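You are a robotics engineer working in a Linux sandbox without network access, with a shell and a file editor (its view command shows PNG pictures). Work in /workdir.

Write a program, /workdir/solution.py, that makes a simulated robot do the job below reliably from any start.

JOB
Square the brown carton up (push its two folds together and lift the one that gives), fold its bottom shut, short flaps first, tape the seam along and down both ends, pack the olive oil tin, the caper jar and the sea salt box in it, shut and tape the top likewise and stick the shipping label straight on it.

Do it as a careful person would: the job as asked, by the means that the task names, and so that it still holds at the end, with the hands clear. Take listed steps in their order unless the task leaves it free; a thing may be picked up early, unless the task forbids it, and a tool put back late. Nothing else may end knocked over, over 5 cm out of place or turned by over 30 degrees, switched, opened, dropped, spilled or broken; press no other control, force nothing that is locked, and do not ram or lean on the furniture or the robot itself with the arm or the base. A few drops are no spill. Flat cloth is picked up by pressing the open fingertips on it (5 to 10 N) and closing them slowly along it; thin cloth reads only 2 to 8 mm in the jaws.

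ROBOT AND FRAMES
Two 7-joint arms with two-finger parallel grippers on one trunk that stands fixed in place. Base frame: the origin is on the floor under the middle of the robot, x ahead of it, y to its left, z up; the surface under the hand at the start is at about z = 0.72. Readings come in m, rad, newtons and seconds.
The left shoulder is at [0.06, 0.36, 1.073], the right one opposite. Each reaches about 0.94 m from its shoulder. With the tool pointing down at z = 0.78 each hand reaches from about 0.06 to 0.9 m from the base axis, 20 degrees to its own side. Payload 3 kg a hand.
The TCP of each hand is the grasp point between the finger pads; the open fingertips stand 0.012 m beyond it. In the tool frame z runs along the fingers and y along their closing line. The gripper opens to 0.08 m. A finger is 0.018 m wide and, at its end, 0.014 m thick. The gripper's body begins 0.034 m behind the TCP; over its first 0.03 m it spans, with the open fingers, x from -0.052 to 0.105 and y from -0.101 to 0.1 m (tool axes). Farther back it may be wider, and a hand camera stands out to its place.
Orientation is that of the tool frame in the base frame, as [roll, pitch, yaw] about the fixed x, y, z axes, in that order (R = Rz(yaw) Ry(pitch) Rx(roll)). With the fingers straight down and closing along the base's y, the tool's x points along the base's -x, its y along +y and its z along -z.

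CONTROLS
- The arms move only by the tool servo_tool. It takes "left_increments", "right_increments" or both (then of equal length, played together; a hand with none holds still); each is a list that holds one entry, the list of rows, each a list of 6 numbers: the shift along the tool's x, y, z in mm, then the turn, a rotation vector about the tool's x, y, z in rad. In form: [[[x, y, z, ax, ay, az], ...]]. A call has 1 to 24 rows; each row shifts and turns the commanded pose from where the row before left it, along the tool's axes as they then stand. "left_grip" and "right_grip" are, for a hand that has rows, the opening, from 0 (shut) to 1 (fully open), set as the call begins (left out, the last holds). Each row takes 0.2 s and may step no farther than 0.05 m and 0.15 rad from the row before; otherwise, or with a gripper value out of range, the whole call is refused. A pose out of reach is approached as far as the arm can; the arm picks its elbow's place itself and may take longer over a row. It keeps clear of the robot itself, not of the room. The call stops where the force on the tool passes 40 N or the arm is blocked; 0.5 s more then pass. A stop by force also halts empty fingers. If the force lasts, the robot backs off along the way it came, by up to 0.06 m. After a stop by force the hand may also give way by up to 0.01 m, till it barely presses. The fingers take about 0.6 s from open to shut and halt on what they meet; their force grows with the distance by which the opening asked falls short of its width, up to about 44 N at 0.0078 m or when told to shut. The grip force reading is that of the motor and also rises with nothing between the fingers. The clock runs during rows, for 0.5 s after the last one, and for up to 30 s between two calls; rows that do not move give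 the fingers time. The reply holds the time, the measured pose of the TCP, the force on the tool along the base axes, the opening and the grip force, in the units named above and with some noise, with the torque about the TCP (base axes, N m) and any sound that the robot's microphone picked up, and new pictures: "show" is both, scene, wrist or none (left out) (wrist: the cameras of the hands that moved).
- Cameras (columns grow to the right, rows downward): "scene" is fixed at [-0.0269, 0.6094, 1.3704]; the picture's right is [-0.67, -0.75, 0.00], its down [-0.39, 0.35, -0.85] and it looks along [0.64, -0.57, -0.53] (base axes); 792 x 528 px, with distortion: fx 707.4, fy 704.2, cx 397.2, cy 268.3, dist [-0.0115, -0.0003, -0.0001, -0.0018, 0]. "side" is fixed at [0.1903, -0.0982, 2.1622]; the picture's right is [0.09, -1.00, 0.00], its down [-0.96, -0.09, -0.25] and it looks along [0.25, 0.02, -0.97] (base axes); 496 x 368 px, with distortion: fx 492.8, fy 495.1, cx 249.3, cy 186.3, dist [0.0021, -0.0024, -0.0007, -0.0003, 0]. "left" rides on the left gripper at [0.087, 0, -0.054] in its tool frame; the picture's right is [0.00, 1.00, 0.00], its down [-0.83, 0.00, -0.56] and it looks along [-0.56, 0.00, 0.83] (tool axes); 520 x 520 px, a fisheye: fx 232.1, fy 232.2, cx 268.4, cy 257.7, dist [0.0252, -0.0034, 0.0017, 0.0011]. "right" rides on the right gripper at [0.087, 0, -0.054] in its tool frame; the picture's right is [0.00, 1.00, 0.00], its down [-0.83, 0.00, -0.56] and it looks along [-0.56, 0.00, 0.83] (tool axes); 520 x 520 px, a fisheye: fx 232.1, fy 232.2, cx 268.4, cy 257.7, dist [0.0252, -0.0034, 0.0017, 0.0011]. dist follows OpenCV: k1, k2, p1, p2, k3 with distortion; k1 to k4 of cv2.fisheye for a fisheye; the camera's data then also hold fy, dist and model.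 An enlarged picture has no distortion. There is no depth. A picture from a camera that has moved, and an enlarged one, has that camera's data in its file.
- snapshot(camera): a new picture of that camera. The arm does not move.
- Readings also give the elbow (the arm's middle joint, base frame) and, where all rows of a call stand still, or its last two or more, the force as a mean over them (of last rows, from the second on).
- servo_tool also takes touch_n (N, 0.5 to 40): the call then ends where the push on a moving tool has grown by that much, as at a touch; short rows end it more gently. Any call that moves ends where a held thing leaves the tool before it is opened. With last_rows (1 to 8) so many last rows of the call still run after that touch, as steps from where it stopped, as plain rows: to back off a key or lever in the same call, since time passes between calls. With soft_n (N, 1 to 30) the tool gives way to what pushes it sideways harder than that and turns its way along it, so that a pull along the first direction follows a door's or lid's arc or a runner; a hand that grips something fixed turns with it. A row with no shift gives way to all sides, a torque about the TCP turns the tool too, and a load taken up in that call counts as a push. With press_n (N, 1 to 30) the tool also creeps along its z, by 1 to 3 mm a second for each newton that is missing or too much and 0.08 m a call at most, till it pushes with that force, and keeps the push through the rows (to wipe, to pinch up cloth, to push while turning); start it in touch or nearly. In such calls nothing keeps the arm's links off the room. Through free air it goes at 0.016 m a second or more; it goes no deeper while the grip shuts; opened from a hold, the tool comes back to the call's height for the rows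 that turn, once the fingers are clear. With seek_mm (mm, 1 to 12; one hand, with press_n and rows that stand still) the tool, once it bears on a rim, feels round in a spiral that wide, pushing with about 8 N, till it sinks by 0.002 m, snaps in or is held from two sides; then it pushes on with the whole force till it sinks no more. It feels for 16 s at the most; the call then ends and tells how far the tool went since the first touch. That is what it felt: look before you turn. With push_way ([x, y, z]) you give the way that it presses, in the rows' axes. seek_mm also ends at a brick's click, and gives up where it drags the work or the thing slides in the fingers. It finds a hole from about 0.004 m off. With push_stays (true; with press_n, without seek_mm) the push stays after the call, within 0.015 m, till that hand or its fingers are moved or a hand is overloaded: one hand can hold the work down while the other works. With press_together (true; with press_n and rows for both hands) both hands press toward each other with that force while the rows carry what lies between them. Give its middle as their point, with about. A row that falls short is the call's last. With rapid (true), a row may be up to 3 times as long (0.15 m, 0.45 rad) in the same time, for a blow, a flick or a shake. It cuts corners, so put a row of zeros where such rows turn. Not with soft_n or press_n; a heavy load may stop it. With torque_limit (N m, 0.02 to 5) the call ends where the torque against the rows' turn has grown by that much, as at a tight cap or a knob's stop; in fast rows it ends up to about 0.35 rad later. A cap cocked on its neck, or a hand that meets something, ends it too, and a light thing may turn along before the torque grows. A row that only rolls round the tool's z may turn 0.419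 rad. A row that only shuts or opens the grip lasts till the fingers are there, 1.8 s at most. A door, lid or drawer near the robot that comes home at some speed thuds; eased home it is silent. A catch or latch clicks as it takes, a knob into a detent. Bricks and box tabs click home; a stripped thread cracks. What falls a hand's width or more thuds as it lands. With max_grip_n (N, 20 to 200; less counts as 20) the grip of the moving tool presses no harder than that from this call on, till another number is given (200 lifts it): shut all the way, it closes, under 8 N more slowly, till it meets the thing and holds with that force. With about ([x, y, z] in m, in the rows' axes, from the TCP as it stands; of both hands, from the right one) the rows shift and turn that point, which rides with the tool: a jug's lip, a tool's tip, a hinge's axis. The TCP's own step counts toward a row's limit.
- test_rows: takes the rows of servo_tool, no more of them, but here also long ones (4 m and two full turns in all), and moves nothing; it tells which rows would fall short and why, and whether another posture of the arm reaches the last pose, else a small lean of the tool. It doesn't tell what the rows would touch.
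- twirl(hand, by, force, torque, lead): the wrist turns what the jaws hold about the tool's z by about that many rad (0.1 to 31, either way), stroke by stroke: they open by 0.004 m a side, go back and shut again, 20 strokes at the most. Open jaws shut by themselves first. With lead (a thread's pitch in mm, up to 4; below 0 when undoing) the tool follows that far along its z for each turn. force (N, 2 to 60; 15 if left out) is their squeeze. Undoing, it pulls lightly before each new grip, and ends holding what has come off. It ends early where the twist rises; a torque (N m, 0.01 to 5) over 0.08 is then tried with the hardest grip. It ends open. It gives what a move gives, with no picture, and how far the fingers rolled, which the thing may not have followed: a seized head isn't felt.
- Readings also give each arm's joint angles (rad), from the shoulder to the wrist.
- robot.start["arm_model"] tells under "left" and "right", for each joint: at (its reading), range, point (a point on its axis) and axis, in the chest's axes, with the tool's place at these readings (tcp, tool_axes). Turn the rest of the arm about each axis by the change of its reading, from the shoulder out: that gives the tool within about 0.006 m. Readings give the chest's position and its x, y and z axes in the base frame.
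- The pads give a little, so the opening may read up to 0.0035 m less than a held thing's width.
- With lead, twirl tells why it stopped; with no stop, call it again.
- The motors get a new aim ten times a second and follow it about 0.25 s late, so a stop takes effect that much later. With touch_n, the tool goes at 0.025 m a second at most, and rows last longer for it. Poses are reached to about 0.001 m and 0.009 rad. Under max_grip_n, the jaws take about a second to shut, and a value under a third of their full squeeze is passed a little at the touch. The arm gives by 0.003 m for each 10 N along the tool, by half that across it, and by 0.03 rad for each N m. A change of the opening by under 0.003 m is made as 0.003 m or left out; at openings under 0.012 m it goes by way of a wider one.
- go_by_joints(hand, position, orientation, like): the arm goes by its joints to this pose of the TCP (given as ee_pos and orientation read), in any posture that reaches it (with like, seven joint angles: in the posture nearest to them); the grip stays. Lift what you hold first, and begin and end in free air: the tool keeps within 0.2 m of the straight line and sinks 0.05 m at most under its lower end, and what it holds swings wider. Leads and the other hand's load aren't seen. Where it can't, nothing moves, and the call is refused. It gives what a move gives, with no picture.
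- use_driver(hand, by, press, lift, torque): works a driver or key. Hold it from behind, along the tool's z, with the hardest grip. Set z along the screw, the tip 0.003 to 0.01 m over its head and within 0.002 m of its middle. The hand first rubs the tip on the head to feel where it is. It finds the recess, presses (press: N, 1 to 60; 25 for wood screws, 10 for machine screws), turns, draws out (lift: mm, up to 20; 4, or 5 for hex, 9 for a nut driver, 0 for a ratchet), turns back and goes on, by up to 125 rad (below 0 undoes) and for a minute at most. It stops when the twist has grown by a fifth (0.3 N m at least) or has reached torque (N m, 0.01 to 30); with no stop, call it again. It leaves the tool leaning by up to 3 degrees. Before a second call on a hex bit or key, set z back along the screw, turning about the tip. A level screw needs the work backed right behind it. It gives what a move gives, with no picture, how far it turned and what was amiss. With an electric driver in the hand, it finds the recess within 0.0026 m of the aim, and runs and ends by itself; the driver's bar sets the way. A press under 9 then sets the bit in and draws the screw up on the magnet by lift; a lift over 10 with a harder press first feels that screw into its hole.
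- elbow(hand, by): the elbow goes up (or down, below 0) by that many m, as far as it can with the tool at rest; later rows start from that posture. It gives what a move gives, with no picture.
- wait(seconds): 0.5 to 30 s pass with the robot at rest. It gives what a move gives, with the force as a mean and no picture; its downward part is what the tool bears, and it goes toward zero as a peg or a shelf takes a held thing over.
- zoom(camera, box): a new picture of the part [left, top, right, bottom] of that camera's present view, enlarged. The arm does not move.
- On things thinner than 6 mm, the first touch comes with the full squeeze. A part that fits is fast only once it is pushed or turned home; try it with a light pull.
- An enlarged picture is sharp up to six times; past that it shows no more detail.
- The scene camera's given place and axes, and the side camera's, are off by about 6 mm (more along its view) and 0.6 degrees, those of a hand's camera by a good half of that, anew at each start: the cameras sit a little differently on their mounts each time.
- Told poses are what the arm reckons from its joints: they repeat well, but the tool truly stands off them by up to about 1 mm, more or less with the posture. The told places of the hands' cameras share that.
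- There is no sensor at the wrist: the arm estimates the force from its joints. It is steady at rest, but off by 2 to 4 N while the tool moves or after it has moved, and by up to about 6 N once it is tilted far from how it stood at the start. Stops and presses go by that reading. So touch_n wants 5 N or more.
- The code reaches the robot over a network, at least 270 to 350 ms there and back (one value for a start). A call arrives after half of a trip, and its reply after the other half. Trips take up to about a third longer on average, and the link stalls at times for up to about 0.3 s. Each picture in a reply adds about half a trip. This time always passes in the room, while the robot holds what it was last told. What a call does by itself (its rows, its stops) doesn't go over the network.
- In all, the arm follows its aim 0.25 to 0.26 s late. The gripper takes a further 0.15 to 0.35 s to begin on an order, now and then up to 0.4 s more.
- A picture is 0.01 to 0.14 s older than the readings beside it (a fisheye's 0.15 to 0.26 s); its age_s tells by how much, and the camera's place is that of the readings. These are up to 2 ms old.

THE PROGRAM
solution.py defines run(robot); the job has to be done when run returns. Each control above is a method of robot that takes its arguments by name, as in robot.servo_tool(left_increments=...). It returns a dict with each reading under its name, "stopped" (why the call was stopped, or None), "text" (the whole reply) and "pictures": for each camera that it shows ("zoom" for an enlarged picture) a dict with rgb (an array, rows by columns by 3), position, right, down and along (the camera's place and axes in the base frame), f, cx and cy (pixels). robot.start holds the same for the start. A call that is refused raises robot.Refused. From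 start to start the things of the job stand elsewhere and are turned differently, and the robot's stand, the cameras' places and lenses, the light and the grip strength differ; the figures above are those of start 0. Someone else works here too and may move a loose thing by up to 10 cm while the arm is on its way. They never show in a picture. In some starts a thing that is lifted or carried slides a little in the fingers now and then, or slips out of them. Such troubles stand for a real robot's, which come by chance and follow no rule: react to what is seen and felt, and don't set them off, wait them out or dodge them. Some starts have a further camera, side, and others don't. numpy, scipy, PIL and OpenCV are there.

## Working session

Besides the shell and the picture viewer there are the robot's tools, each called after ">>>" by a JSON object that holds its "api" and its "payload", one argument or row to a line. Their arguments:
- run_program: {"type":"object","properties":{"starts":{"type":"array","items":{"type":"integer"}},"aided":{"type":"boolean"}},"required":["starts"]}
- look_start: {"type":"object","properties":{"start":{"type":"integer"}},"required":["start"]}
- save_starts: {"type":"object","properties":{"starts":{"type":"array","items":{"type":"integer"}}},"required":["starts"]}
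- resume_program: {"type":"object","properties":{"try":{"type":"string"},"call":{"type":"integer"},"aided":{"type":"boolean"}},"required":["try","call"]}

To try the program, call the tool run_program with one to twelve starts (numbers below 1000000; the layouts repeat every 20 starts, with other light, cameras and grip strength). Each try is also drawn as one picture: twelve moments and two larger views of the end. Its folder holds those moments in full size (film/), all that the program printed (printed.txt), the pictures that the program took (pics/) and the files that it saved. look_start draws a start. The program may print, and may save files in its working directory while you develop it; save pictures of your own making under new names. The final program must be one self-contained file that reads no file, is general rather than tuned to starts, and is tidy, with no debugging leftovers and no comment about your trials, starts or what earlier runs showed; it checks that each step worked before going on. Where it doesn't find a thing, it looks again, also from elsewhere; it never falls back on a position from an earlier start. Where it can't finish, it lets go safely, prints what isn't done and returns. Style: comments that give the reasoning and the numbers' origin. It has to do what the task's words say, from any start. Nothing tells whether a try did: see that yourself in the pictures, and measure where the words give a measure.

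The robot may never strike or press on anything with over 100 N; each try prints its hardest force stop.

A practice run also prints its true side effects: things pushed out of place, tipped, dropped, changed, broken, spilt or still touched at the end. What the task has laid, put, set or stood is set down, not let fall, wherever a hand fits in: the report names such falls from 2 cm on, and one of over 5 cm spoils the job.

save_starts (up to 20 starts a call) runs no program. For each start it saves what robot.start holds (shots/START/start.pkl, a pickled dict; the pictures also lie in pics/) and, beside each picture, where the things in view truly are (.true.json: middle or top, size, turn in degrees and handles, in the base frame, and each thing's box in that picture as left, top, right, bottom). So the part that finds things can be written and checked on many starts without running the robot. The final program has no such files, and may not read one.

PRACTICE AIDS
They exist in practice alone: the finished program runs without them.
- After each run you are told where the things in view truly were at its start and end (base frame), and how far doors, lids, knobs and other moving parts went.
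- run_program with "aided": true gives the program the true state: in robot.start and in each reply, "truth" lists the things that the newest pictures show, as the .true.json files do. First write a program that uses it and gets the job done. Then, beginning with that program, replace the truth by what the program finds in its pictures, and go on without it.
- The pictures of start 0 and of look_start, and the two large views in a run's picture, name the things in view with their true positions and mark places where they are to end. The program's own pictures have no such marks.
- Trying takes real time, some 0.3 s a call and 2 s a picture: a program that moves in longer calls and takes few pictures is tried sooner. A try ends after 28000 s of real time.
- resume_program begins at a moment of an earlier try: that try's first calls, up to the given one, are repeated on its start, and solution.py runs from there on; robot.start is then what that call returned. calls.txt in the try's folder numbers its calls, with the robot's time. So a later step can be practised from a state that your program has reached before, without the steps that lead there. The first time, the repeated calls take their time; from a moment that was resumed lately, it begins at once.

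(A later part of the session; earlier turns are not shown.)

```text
truly, at the start (base frame, m): brown carton middle [0.476, -0.036, 0.722], turned -91.0 degrees; olive oil tin middle [0.474, 0.214, 0.74], turned -140.0 degrees; brown carton inside top [0.431, -0.035, 0.793], turned -91.0 degrees; caper jar middle [0.593, 0.118, 0.753], turned 103.0 degrees; sea salt box middle [0.72, 0.187, 0.74], turned 168.0 degrees; shipping label middle [0.716, -0.039, 0.795], turned -111.0 degrees; brown carton back top flap middle [0.561, -0.177, 0.731], turned to 0.0 degrees (shut 90.0, open 0.0); brown carton right top flap middle [0.556, -0.212, 0.724], turned to -0.0 degrees (shut 90.0, open 0.0); red tape gun middle [0.54, -0.366, 0.749], turned 9.0 degrees; green lid middle [0.513, 0.365, 0.732], turned -90.0 degrees; brown carton back wall middle [0.474, -0.176, 0.731], turned to 178.0 degrees (shut 90.0, open 0.0); blue lid middle [0.598, 0.365, 0.732], turned -90.0 degrees; label feeder middle [0.74, -0.048, 0.757], turned -111.0 degrees; black lid middle [0.428, 0.365, 0.732], turned -90.0 degrees; oregano pot middle [0.513, 0.44, 0.743], turned -90.0 degrees; brown carton right wall middle [0.474, -0.211, 0.724], turned to 2.0 degrees (shut 90.0, open 0.0)
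truly, at the end (base frame, m): olive oil tin middle [0.474, 0.214, 0.74], turned -140.0 degrees; brown carton inside top [0.431, -0.035, 0.793], turned -91.0 degrees; caper jar middle [0.593, 0.118, 0.753], turned 103.0 degrees; sea salt box middle [0.72, 0.187, 0.74], turned 168.0 degrees; shipping label middle [0.716, -0.039, 0.795], turned -111.0 degrees; red tape gun middle [0.54, -0.366, 0.749], turned 9.0 degrees; label feeder middle [0.74, -0.048, 0.757], turned -111.0 degrees; brown carton left top flap middle [0.559, -0.002, 0.728], turned to 0.0 degrees (shut 90.0, open 0.0); brown carton front top flap middle [0.562, -0.037, 0.722], turned to 0.0 degrees (shut 90.0, open 0.0); brown carton left wall middle [0.476, -0.001, 0.728], turned to 2.0 degrees (shut 90.0, open 0.0); brown carton right top flap middle [0.556, -0.212, 0.724], turned to -0.0 degrees (shut 90.0, open 0.0); brown carton back top flap middle [0.561, -0.177, 0.731], turned to 0.0 degrees (shut 90.0, open 0.0); brown carton right wall middle [0.474, -0.211, 0.724], turned to 2.0 degrees (shut 90.0, open 0.0); brown carton left bottom flap middle [0.394, 0.0, 0.728], turned to 0.0 degrees (shut 90.0, open 0.0); brown carton back wall middle [0.474, -0.176, 0.731], turned to 178.0 degrees (shut 90.0, open 0.0); brown carton front bottom flap middle [0.39, -0.035, 0.722], turned to 0.0 degrees (shut 90.0, open 0.0)
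truly, parts that move: brown carton back top flap turns from 90 (shut) to 0 (open) degrees: 0 at the start, 0 to 0 on the way, 0 at the end; brown carton right top flap turns from 90 (shut) to 0 (open) degrees: -0 at the start, -0 to -0 on the way, -0 at the end; brown carton back wall turns from 90 (shut) to 0 (open) degrees: 178 at the start, 178 to 178 on the way, 178 at the end; brown carton right wall turns from 90 (shut) to 0 (open) degrees: 2 at the start, 2 to 2 on the way, 2 at the end; brown carton left top flap turns from 90 (shut) to 0 (open) degrees: 0 at the start, 0 to 0 on the way, 0 at the end; brown carton front top flap turns from 90 (shut) to 0 (open) degrees: 0 at the start, 0 to 0 on the way, 0 at the end; brown carton left wall turns from 90 (shut) to 0 (open) degrees: 2 at the start, 2 to 2 on the way, 2 at the end; brown carton left bottom flap turns from 90 (shut) to 0 (open) degrees: 0 at the start, 0 to 0 on the way, 0 at the end

start 7: the program ran to its end; ended at 5 s after 2 calls; force stops 0; side effects: none; picture: runs/040_start7/film.png
truly, at the start (base frame, m): brown carton middle [0.423, -0.159, 0.722], turned -95.0 degrees; olive oil tin middle [0.4, 0.052, 0.74], turned -157.0 degrees; brown carton inside top [0.378, -0.156, 0.793], turned -95.0 degrees; caper jar middle [0.593, -0.019, 0.753], turned -117.0 degrees; sea salt box middle [0.637, 0.078, 0.74], turned -107.0 degrees; shipping label middle [0.715, -0.052, 0.795], turned -113.0 degrees; red tape gun middle [0.491, -0.521, 0.749], turned 9.0 degrees; brown carton right top flap middle [0.491, -0.34, 0.724], turned to -0.0 degrees (shut 90.0, open 0.0); brown carton back top flap middle [0.498, -0.306, 0.731], turned to 0.0 degrees (shut 90.0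, open 0.0); brown carton right wall middle [0.409, -0.334, 0.724], turned to 2.0 degrees (shut 90.0, open 0.0); brown carton back wall middle [0.412, -0.299, 0.731], turned to 178.0 degrees (shut 90.0, open 0.0); blue lid middle [0.548, 0.215, 0.732], turned -90.0 degrees; oil cruet middle [0.633, 0.29, 0.767], turned -90.0 degrees; salt pot middle [0.548, 0.29, 0.743], turned -90.0 degrees; green lid middle [0.463, 0.215, 0.732], turned -90.0 degrees; yellow stopper middle [0.633, 0.215, 0.733], turned -90.0 degrees
truly, at the end (base frame, m): brown carton middle [0.423, -0.159, 0.722], turned -95.0 degrees; olive oil tin middle [0.4, 0.052, 0.74], turned -157.0 degrees; brown carton inside top [0.378, -0.156, 0.793], turned -95.0 degrees; caper jar middle [0.593, -0.019, 0.753], turned -117.0 degrees; sea salt box middle [0.637, 0.078, 0.74], turned -107.0 degrees; shipping label middle [0.715, -0.052, 0.795], turned -113.0 degrees; label feeder middle [0.739, -0.062, 0.757], turned -113.0 degrees; brown carton back top flap middle [0.498, -0.306, 0.731], turned to 0.0 degrees (shut 90.0, open 0.0); carton leaflet middle [0.885, -0.365, 0.853], turned -90.0 degrees; brown carton right top flap middle [0.491, -0.34, 0.724], turned to -0.0 degrees (shut 90.0, open 0.0); red tape gun middle [0.491, -0.521, 0.749], turned 9.0 degrees; yellow stopper middle [0.633, 0.215, 0.733], turned -90.0 degrees; brown carton left top flap middle [0.508, -0.131, 0.728], turned to 0.0 degrees (shut 90.0, open 0.0); blue lid middle [0.548, 0.215, 0.732], turned -90.0 degrees; brown carton back wall middle [0.412, -0.299, 0.731], turned to 178.0 degrees (shut 90.0, open 0.0); brown carton right wall middle [0.409, -0.334, 0.724], turned to 2.0 degrees (shut 90.0, open 0.0)
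truly, parts that move: brown carton right top flap turns from 90 (shut) to 0 (open) degrees: -0 at the start, -0 to -0 on the way, -0 at the end; brown carton back top flap turns from 90 (shut) to 0 (open) degrees: 0 at the start, 0 to 0 on the way, 0 at the end; brown carton right wall turns from 90 (shut) to 0 (open) degrees: 2 at the start, 2 to 2 on the way, 2 at the end; brown carton back wall turns from 90 (shut) to 0 (open) degrees: 178 at the start, 178 to 178 on the way, 178 at the end; brown carton left top flap turns from 90 (shut) to 0 (open) degrees: 0 at the start, 0 to 0 on the way, 0 at the end

start 8: the program ran to its end; ended at 5 s after 2 calls; force stops 0; side effects: none; picture: runs/040_start8/film.png
truly, at the start (base frame, m): brown carton middle [0.481, -0.05, 0.722], turned -98.0 degrees; olive oil tin middle [0.334, 0.145, 0.74], turned -129.0 degrees; brown carton inside top [0.437, -0.044, 0.793], turned -98.0 degrees; caper jar middle [0.472, 0.142, 0.753], turned -36.0 degrees; sea salt box middle [0.615, 0.115, 0.74], turned 12.0 degrees; shipping label middle [0.656, -0.008, 0.795], turned -108.0 degrees; oil cruet middle [0.583, 0.34, 0.767], turned -90.0 degrees; yellow stopper middle [0.583, 0.265, 0.733], turned -90.0 degrees; salt pot middle [0.498, 0.34, 0.743], turned -90.0 degrees; blue lid middle [0.498, 0.265, 0.732], turned -90.0 degrees; oregano pot middle [0.413, 0.34, 0.743], turned -90.0 degrees; brown carton back wall middle [0.461, -0.188, 0.731], turned to 178.0 degrees (shut 90.0, open 0.0); green lid middle [0.413, 0.265, 0.732], turned -90.0 degrees; brown carton back top flap middle [0.547, -0.2, 0.731], turned to 0.0 degrees (shut 90.0, open 0.0); tray leaflet middle [0.807, 0.43, 0.853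], turned -90.0 degrees; brown carton right wall middle [0.456, -0.223, 0.724], turned to 2.0 degrees (shut 90.0, open 0.0)
truly, at the end (base frame, m): olive oil tin middle [0.334, 0.145, 0.74], turned -129.0 degrees; brown carton inside top [0.437, -0.044, 0.793], turned -98.0 degrees; caper jar middle [0.472, 0.142, 0.753], turned -36.0 degrees; sea salt box middle [0.615, 0.115, 0.74], turned 12.0 degrees; shipping label middle [0.656, -0.008, 0.795], turned -108.0 degrees; carton leaflet middle [0.779, -0.334, 0.853], turned -97.0 degrees; label feeder middle [0.681, -0.016, 0.757], turned -108.0 degrees; brown carton left top flap middle [0.567, -0.027, 0.728], turned to 0.0 degrees (shut 90.0, open 0.0); red tape gun middle [0.467, -0.407, 0.749], turned 31.0 degrees; brown carton front top flap middle [0.566, -0.062, 0.722], turned to 0.0 degrees (shut 90.0, open 0.0); brown carton left wall middle [0.486, -0.015, 0.728], turned to 2.0 degrees (shut 90.0, open 0.0); brown carton right top flap middle [0.538, -0.235, 0.724], turned to -0.0 degrees (shut 90.0, open 0.0); brown carton back top flap middle [0.547, -0.2, 0.731], turned to 0.0 degrees (shut 90.0, open 0.0); brown carton left bottom flap middle [0.404, -0.003, 0.728], turned to 0.0 degrees (shut 90.0, open 0.0); brown carton right wall middle [0.456, -0.223, 0.724], turned to 2.0 degrees (shut 90.0, open 0.0); brown carton back wall middle [0.461, -0.188, 0.731], turned to 178.0 degrees (shut 90.0, open 0.0)
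truly, parts that move: brown carton back wall turns from 90 (shut) to 0 (open) degrees: 178 at the start, 178 to 178 on the way, 178 at the end; brown carton back top flap turns from 90 (shut) to 0 (open) degrees: 0 at the start, 0 to 0 on the way, 0 at the end; brown carton right wall turns from 90 (shut) to 0 (open) degrees: 2 at the start, 2 to 2 on the way, 2 at the end; brown carton left top flap turns from 90 (shut) to 0 (open) degrees: 0 at the start, 0 to 0 on the way, 0 at the end; brown carton front top flap turns from 90 (shut) to 0 (open) degrees: 0 at the start, 0 to 0 on the way, 0 at the end; brown carton left wall turns from 90 (shut) to 0 (open) degrees: 2 at the start, 2 to 2 on the way, 2 at the end; brown carton right top flap turns from 90 (shut) to 0 (open) degrees: -0 at the start, -0 to -0 on the way, -0 at the end; brown carton left bottom flap turns from 90 (shut) to 0 (open) degrees: 0 at the start, 0 to 0 on the way, 0 at the end

start 9: the program ran to its end; ended at 5 s after 2 calls; force stops 0; side effects: none; picture: runs/040_start9/film.png
truly, at the start (base frame, m): brown carton middle [0.468, -0.225, 0.722], turned -90.0 degrees; olive oil tin middle [0.466, 0.073, 0.74], turned -24.0 degrees; brown carton inside top [0.423, -0.225, 0.793], turned -90.0 degrees; caper jar middle [0.403, -0.058, 0.753], turned 127.0 degrees; sea salt box middle [0.663, 0.035, 0.74], turned 92.0 degrees; shipping label middle [0.693, -0.145, 0.795], turned -90.0 degrees; brown carton back top flap middle [0.554, -0.365, 0.731], turned to 0.0 degrees (shut 90.0, open 0.0); brown carton right top flap middle [0.55, -0.4, 0.724], turned to -0.0 degrees (shut 90.0, open 0.0); brown carton back wall middle [0.468, -0.365, 0.731], turned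 to 178.0 degrees (shut 90.0, open 0.0); yellow stopper middle [0.633, 0.165, 0.733], turned -90.0 degrees; brown carton right wall middle [0.468, -0.4, 0.724], turned to 2.0 degrees (shut 90.0, open 0.0); oil cruet middle [0.633, 0.24, 0.767], turned -90.0 degrees; blue lid middle [0.548, 0.165, 0.732], turned -90.0 degrees; red tape gun middle [0.502, -0.576, 0.749], turned 10.0 degrees; label feeder middle [0.719, -0.145, 0.757], turned -90.0 degrees; brown carton back bottom flap middle [0.382, -0.365, 0.731], turned to 0.0 degrees (shut 90.0, open 0.0)
truly, at the end (base frame, m): brown carton middle [0.468, -0.225, 0.722], turned -90.0 degrees; olive oil tin middle [0.466, 0.073, 0.74], turned -24.0 degrees; brown carton inside top [0.423, -0.225, 0.793], turned -90.0 degrees; caper jar middle [0.403, -0.058, 0.753], turned 127.0 degrees; sea salt box middle [0.663, 0.035, 0.74], turned 92.0 degrees; shipping label middle [0.693, -0.145, 0.795], turned -90.0 degrees; brown carton back top flap middle [0.554, -0.365, 0.731], turned to 0.0 degrees (shut 90.0, open 0.0); brown carton right top flap middle [0.55, -0.4, 0.724], turned to -0.0 degrees (shut 90.0, open 0.0); yellow stopper middle [0.633, 0.165, 0.733], turned -90.0 degrees; label feeder middle [0.719, -0.145, 0.757], turned -90.0 degrees; brown carton back wall middle [0.468, -0.365, 0.731], turned to 178.0 degrees (shut 90.0, open 0.0); carton leaflet middle [0.887, -0.435, 0.853], turned -90.0 degrees; blue lid middle [0.548, 0.165, 0.732], turned -90.0 degrees; brown carton front top flap middle [0.554, -0.225, 0.722], turned to 0.0 degrees (shut 90.0, open 0.0); brown carton right wall middle [0.468, -0.4, 0.724], turned to 2.0 degrees (shut 90.0, open 0.0); oil cruet middle [0.633, 0.24, 0.767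], turned -90.0 degrees
truly, parts that move: brown carton back top flap turns from 90 (shut) to 0 (open) degrees: 0 at the start, 0 to 0 on the way, 0 at the end; brown carton right top flap turns from 90 (shut) to 0 (open) degrees: -0 at the start, -0 to -0 on the way, -0 at the end; brown carton back wall turns from 90 (shut) to 0 (open) degrees: 178 at the start, 178 to 178 on the way, 178 at the end; brown carton right wall turns from 90 (shut) to 0 (open) degrees: 2 at the start, 2 to 2 on the way, 2 at the end; brown carton back bottom flap turns from 90 (shut) to 0 (open) degrees: 0 at the start, 0 to 0 on the way, 0 at the end; brown carton front top flap turns from 90 (shut) to 0 (open) degrees: 0 at the start, 0 to 0 on the way, 0 at the end

start 10: the program ran to its end; ended at 6 s after 2 calls; force stops 0; side effects: none; picture: runs/040_start10/film.png
truly, at the start (base frame, m): brown carton middle [0.37, -0.022, 0.722], turned -97.0 degrees; olive oil tin middle [0.323, 0.198, 0.74], turned -58.0 degrees; brown carton inside top [0.325, -0.017, 0.793], turned -97.0 degrees; caper jar middle [0.515, 0.251, 0.753], turned 34.0 degrees; sea salt box middle [0.532, 0.127, 0.74], turned 140.0 degrees; shipping label middle [0.607, -0.014, 0.795], turned -85.0 degrees; yellow stopper middle [0.583, 0.365, 0.733], turned -90.0 degrees; oil cruet middle [0.583, 0.44, 0.767], turned -90.0 degrees; blue lid middle [0.498, 0.365, 0.732], turned -90.0 degrees; salt pot middle [0.498, 0.44, 0.743], turned -90.0 degrees; green lid middle [0.413, 0.365, 0.732], turned -90.0 degrees; oregano pot middle [0.413, 0.44, 0.743], turned -90.0 degrees; tray leaflet middle [0.807, 0.53, 0.853], turned -90.0 degrees; brown carton back top flap middle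 [0.438, -0.172, 0.731], turned to 0.0 degrees (shut 90.0, open 0.0); label feeder middle [0.633, -0.012, 0.757], turned -85.0 degrees; brown carton right top flap middle [0.43, -0.206, 0.724], turned to -0.0 degrees (shut 90.0, open 0.0)
truly, at the end (base frame, m): olive oil tin middle [0.323, 0.198, 0.74], turned -58.0 degrees; brown carton inside top [0.325, -0.017, 0.793], turned -97.0 degrees; caper jar middle [0.515, 0.251, 0.753], turned 34.0 degrees; sea salt box middle [0.532, 0.127, 0.74], turned 140.0 degrees; shipping label middle [0.607, -0.014, 0.795], turned -85.0 degrees; label feeder middle [0.633, -0.012, 0.757], turned -85.0 degrees; carton leaflet middle [0.819, -0.252, 0.853], turned -89.0 degrees; red tape gun middle [0.44, -0.367, 0.749], turned 13.0 degrees; brown carton left top flap middle [0.456, 0.002, 0.728], turned to 0.0 degrees (shut 90.0, open 0.0); brown carton front top flap middle [0.455, -0.033, 0.722], turned to 0.0 degrees (shut 90.0, open 0.0); brown carton left wall middle [0.374, 0.012, 0.728], turned to 2.0 degrees (shut 90.0, open 0.0); brown carton right top flap middle [0.43, -0.206, 0.724], turned to -0.0 degrees (shut 90.0, open 0.0); brown carton back top flap middle [0.438, -0.172, 0.731], turned to 0.0 degrees (shut 90.0, open 0.0)
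truly, parts that move: brown carton back top flap turns from 90 (shut) to 0 (open) degrees: 0 at the start, 0 to 0 on the way, 0 at the end; brown carton right top flap turns from 90 (shut) to 0 (open) degrees: -0 at the start, -0 to -0 on the way, -0 at the end; brown carton left top flap turns from 90 (shut) to 0 (open) degrees: 0 at the start, 0 to 0 on the way, 0 at the end; brown carton front top flap turns from 90 (shut) to 0 (open) degrees: 0 at the start, 0 to 0 on the way, 0 at the end; brown carton left wall turns from 90 (shut) to 0 (open) degrees: 2 at the start, 2 to 2 on the way, 2 at the end

start 11: the program ran to its end; ended at 5 s after 2 calls; force stops 0; side effects: none; picture: runs/040_start11/film.png
truly, at the start (base frame, m): brown carton middle [0.539, -0.195, 0.722], turned -81.0 degrees; olive oil tin middle [0.415, 0.056, 0.74], turned 41.0 degrees; brown carton inside top [0.494, -0.202, 0.793], turned -81.0 degrees; caper jar middle [0.682, 0.094, 0.753], turned -97.0 degrees; sea salt box middle [0.558, 0.041, 0.74], turned -124.0 degrees; shipping label middle [0.715, -0.05, 0.795], turned -101.0 degrees; brown carton back wall middle [0.56, -0.334, 0.731], turned to 178.0 degrees (shut 90.0, open 0.0); brown carton right wall middle [0.565, -0.369, 0.724], turned to 2.0 degrees (shut 90.0, open 0.0); red tape gun middle [0.553, -0.511, 0.749], turned 8.0 degrees; brown carton right bottom flap middle [0.484, -0.381, 0.724], turned to -0.0 degrees (shut 90.0, open 0.0); brown carton back bottom flap middle [0.474, -0.347, 0.731], turned to 0.0 degrees (shut 90.0, open 0.0); brown carton right top flap middle [0.647, -0.356, 0.724], turned to -0.0 degrees (shut 90.0, open 0.0); brown carton back top flap middle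 [0.645, -0.321, 0.731], turned to 0.0 degrees (shut 90.0, open 0.0); blue lid middle [0.548, 0.215, 0.732], turned -90.0 degrees; green lid middle [0.463, 0.215, 0.732], turned -90.0 degrees; salt pot middle [0.548, 0.29, 0.743], turned -90.0 degrees
truly, at the end (base frame, m): brown carton middle [0.539, -0.195, 0.722], turned -81.0 degrees; olive oil tin middle [0.415, 0.056, 0.74], turned 41.0 degrees; brown carton inside top [0.494, -0.202, 0.793], turned -81.0 degrees; caper jar middle [0.682, 0.094, 0.753], turned -97.0 degrees; sea salt box middle [0.558, 0.041, 0.74], turned -124.0 degrees; shipping label middle [0.715, -0.05, 0.795], turned -101.0 degrees; brown carton back top flap middle [0.645, -0.321, 0.731], turned to 0.0 degrees (shut 90.0, open 0.0); label feeder middle [0.74, -0.055, 0.757], turned -101.0 degrees; brown carton back wall middle [0.56, -0.334, 0.731], turned to 178.0 degrees (shut 90.0, open 0.0); brown carton right top flap middle [0.647, -0.356, 0.724], turned to -0.0 degrees (shut 90.0, open 0.0); brown carton right wall middle [0.565, -0.369, 0.724], turned to 2.0 degrees (shut 90.0, open 0.0); red tape gun middle [0.553, -0.511, 0.749], turned 8.0 degrees; carton leaflet middle [0.867, -0.369, 0.853], turned -89.0 degrees; brown carton back bottom flap middle [0.474, -0.347, 0.731], turned to 0.0 degrees (shut 90.0, open 0.0); brown carton right bottom flap middle [0.484, -0.381, 0.724], turned to -0.0 degrees (shut 90.0, open 0.0); brown carton left top flap middle [0.615, -0.148, 0.728], turned to 0.0 degrees (shut 90.0, open 0.0)
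truly, parts that move: brown carton back wall turns from 90 (shut) to 0 (open) degrees: 178 at the start, 178 to 178 on the way, 178 at the end; brown carton right wall turns from 90 (shut) to 0 (open) degrees: 2 at the start, 2 to 2 on the way, 2 at the end; brown carton right bottom flap turns from 90 (shut) to 0 (open) degrees: -0 at the start, -0 to -0 on the way, -0 at the end; brown carton back bottom flap turns from 90 (shut) to 0 (open) degrees: 0 at the start, 0 to 0 on the way, 0 at the end; brown carton right top flap turns from 90 (shut) to 0 (open) degrees: -0 at the start, -0 to -0 on the way, -0 at the end; brown carton back top flap turns from 90 (shut) to 0 (open) degrees: 0 at the start, 0 to 0 on the way, 0 at the end; brown carton left top flap turns from 90 (shut) to 0 (open) degrees: 0 at the start, 0 to 0 on the way, 0 at the end
```

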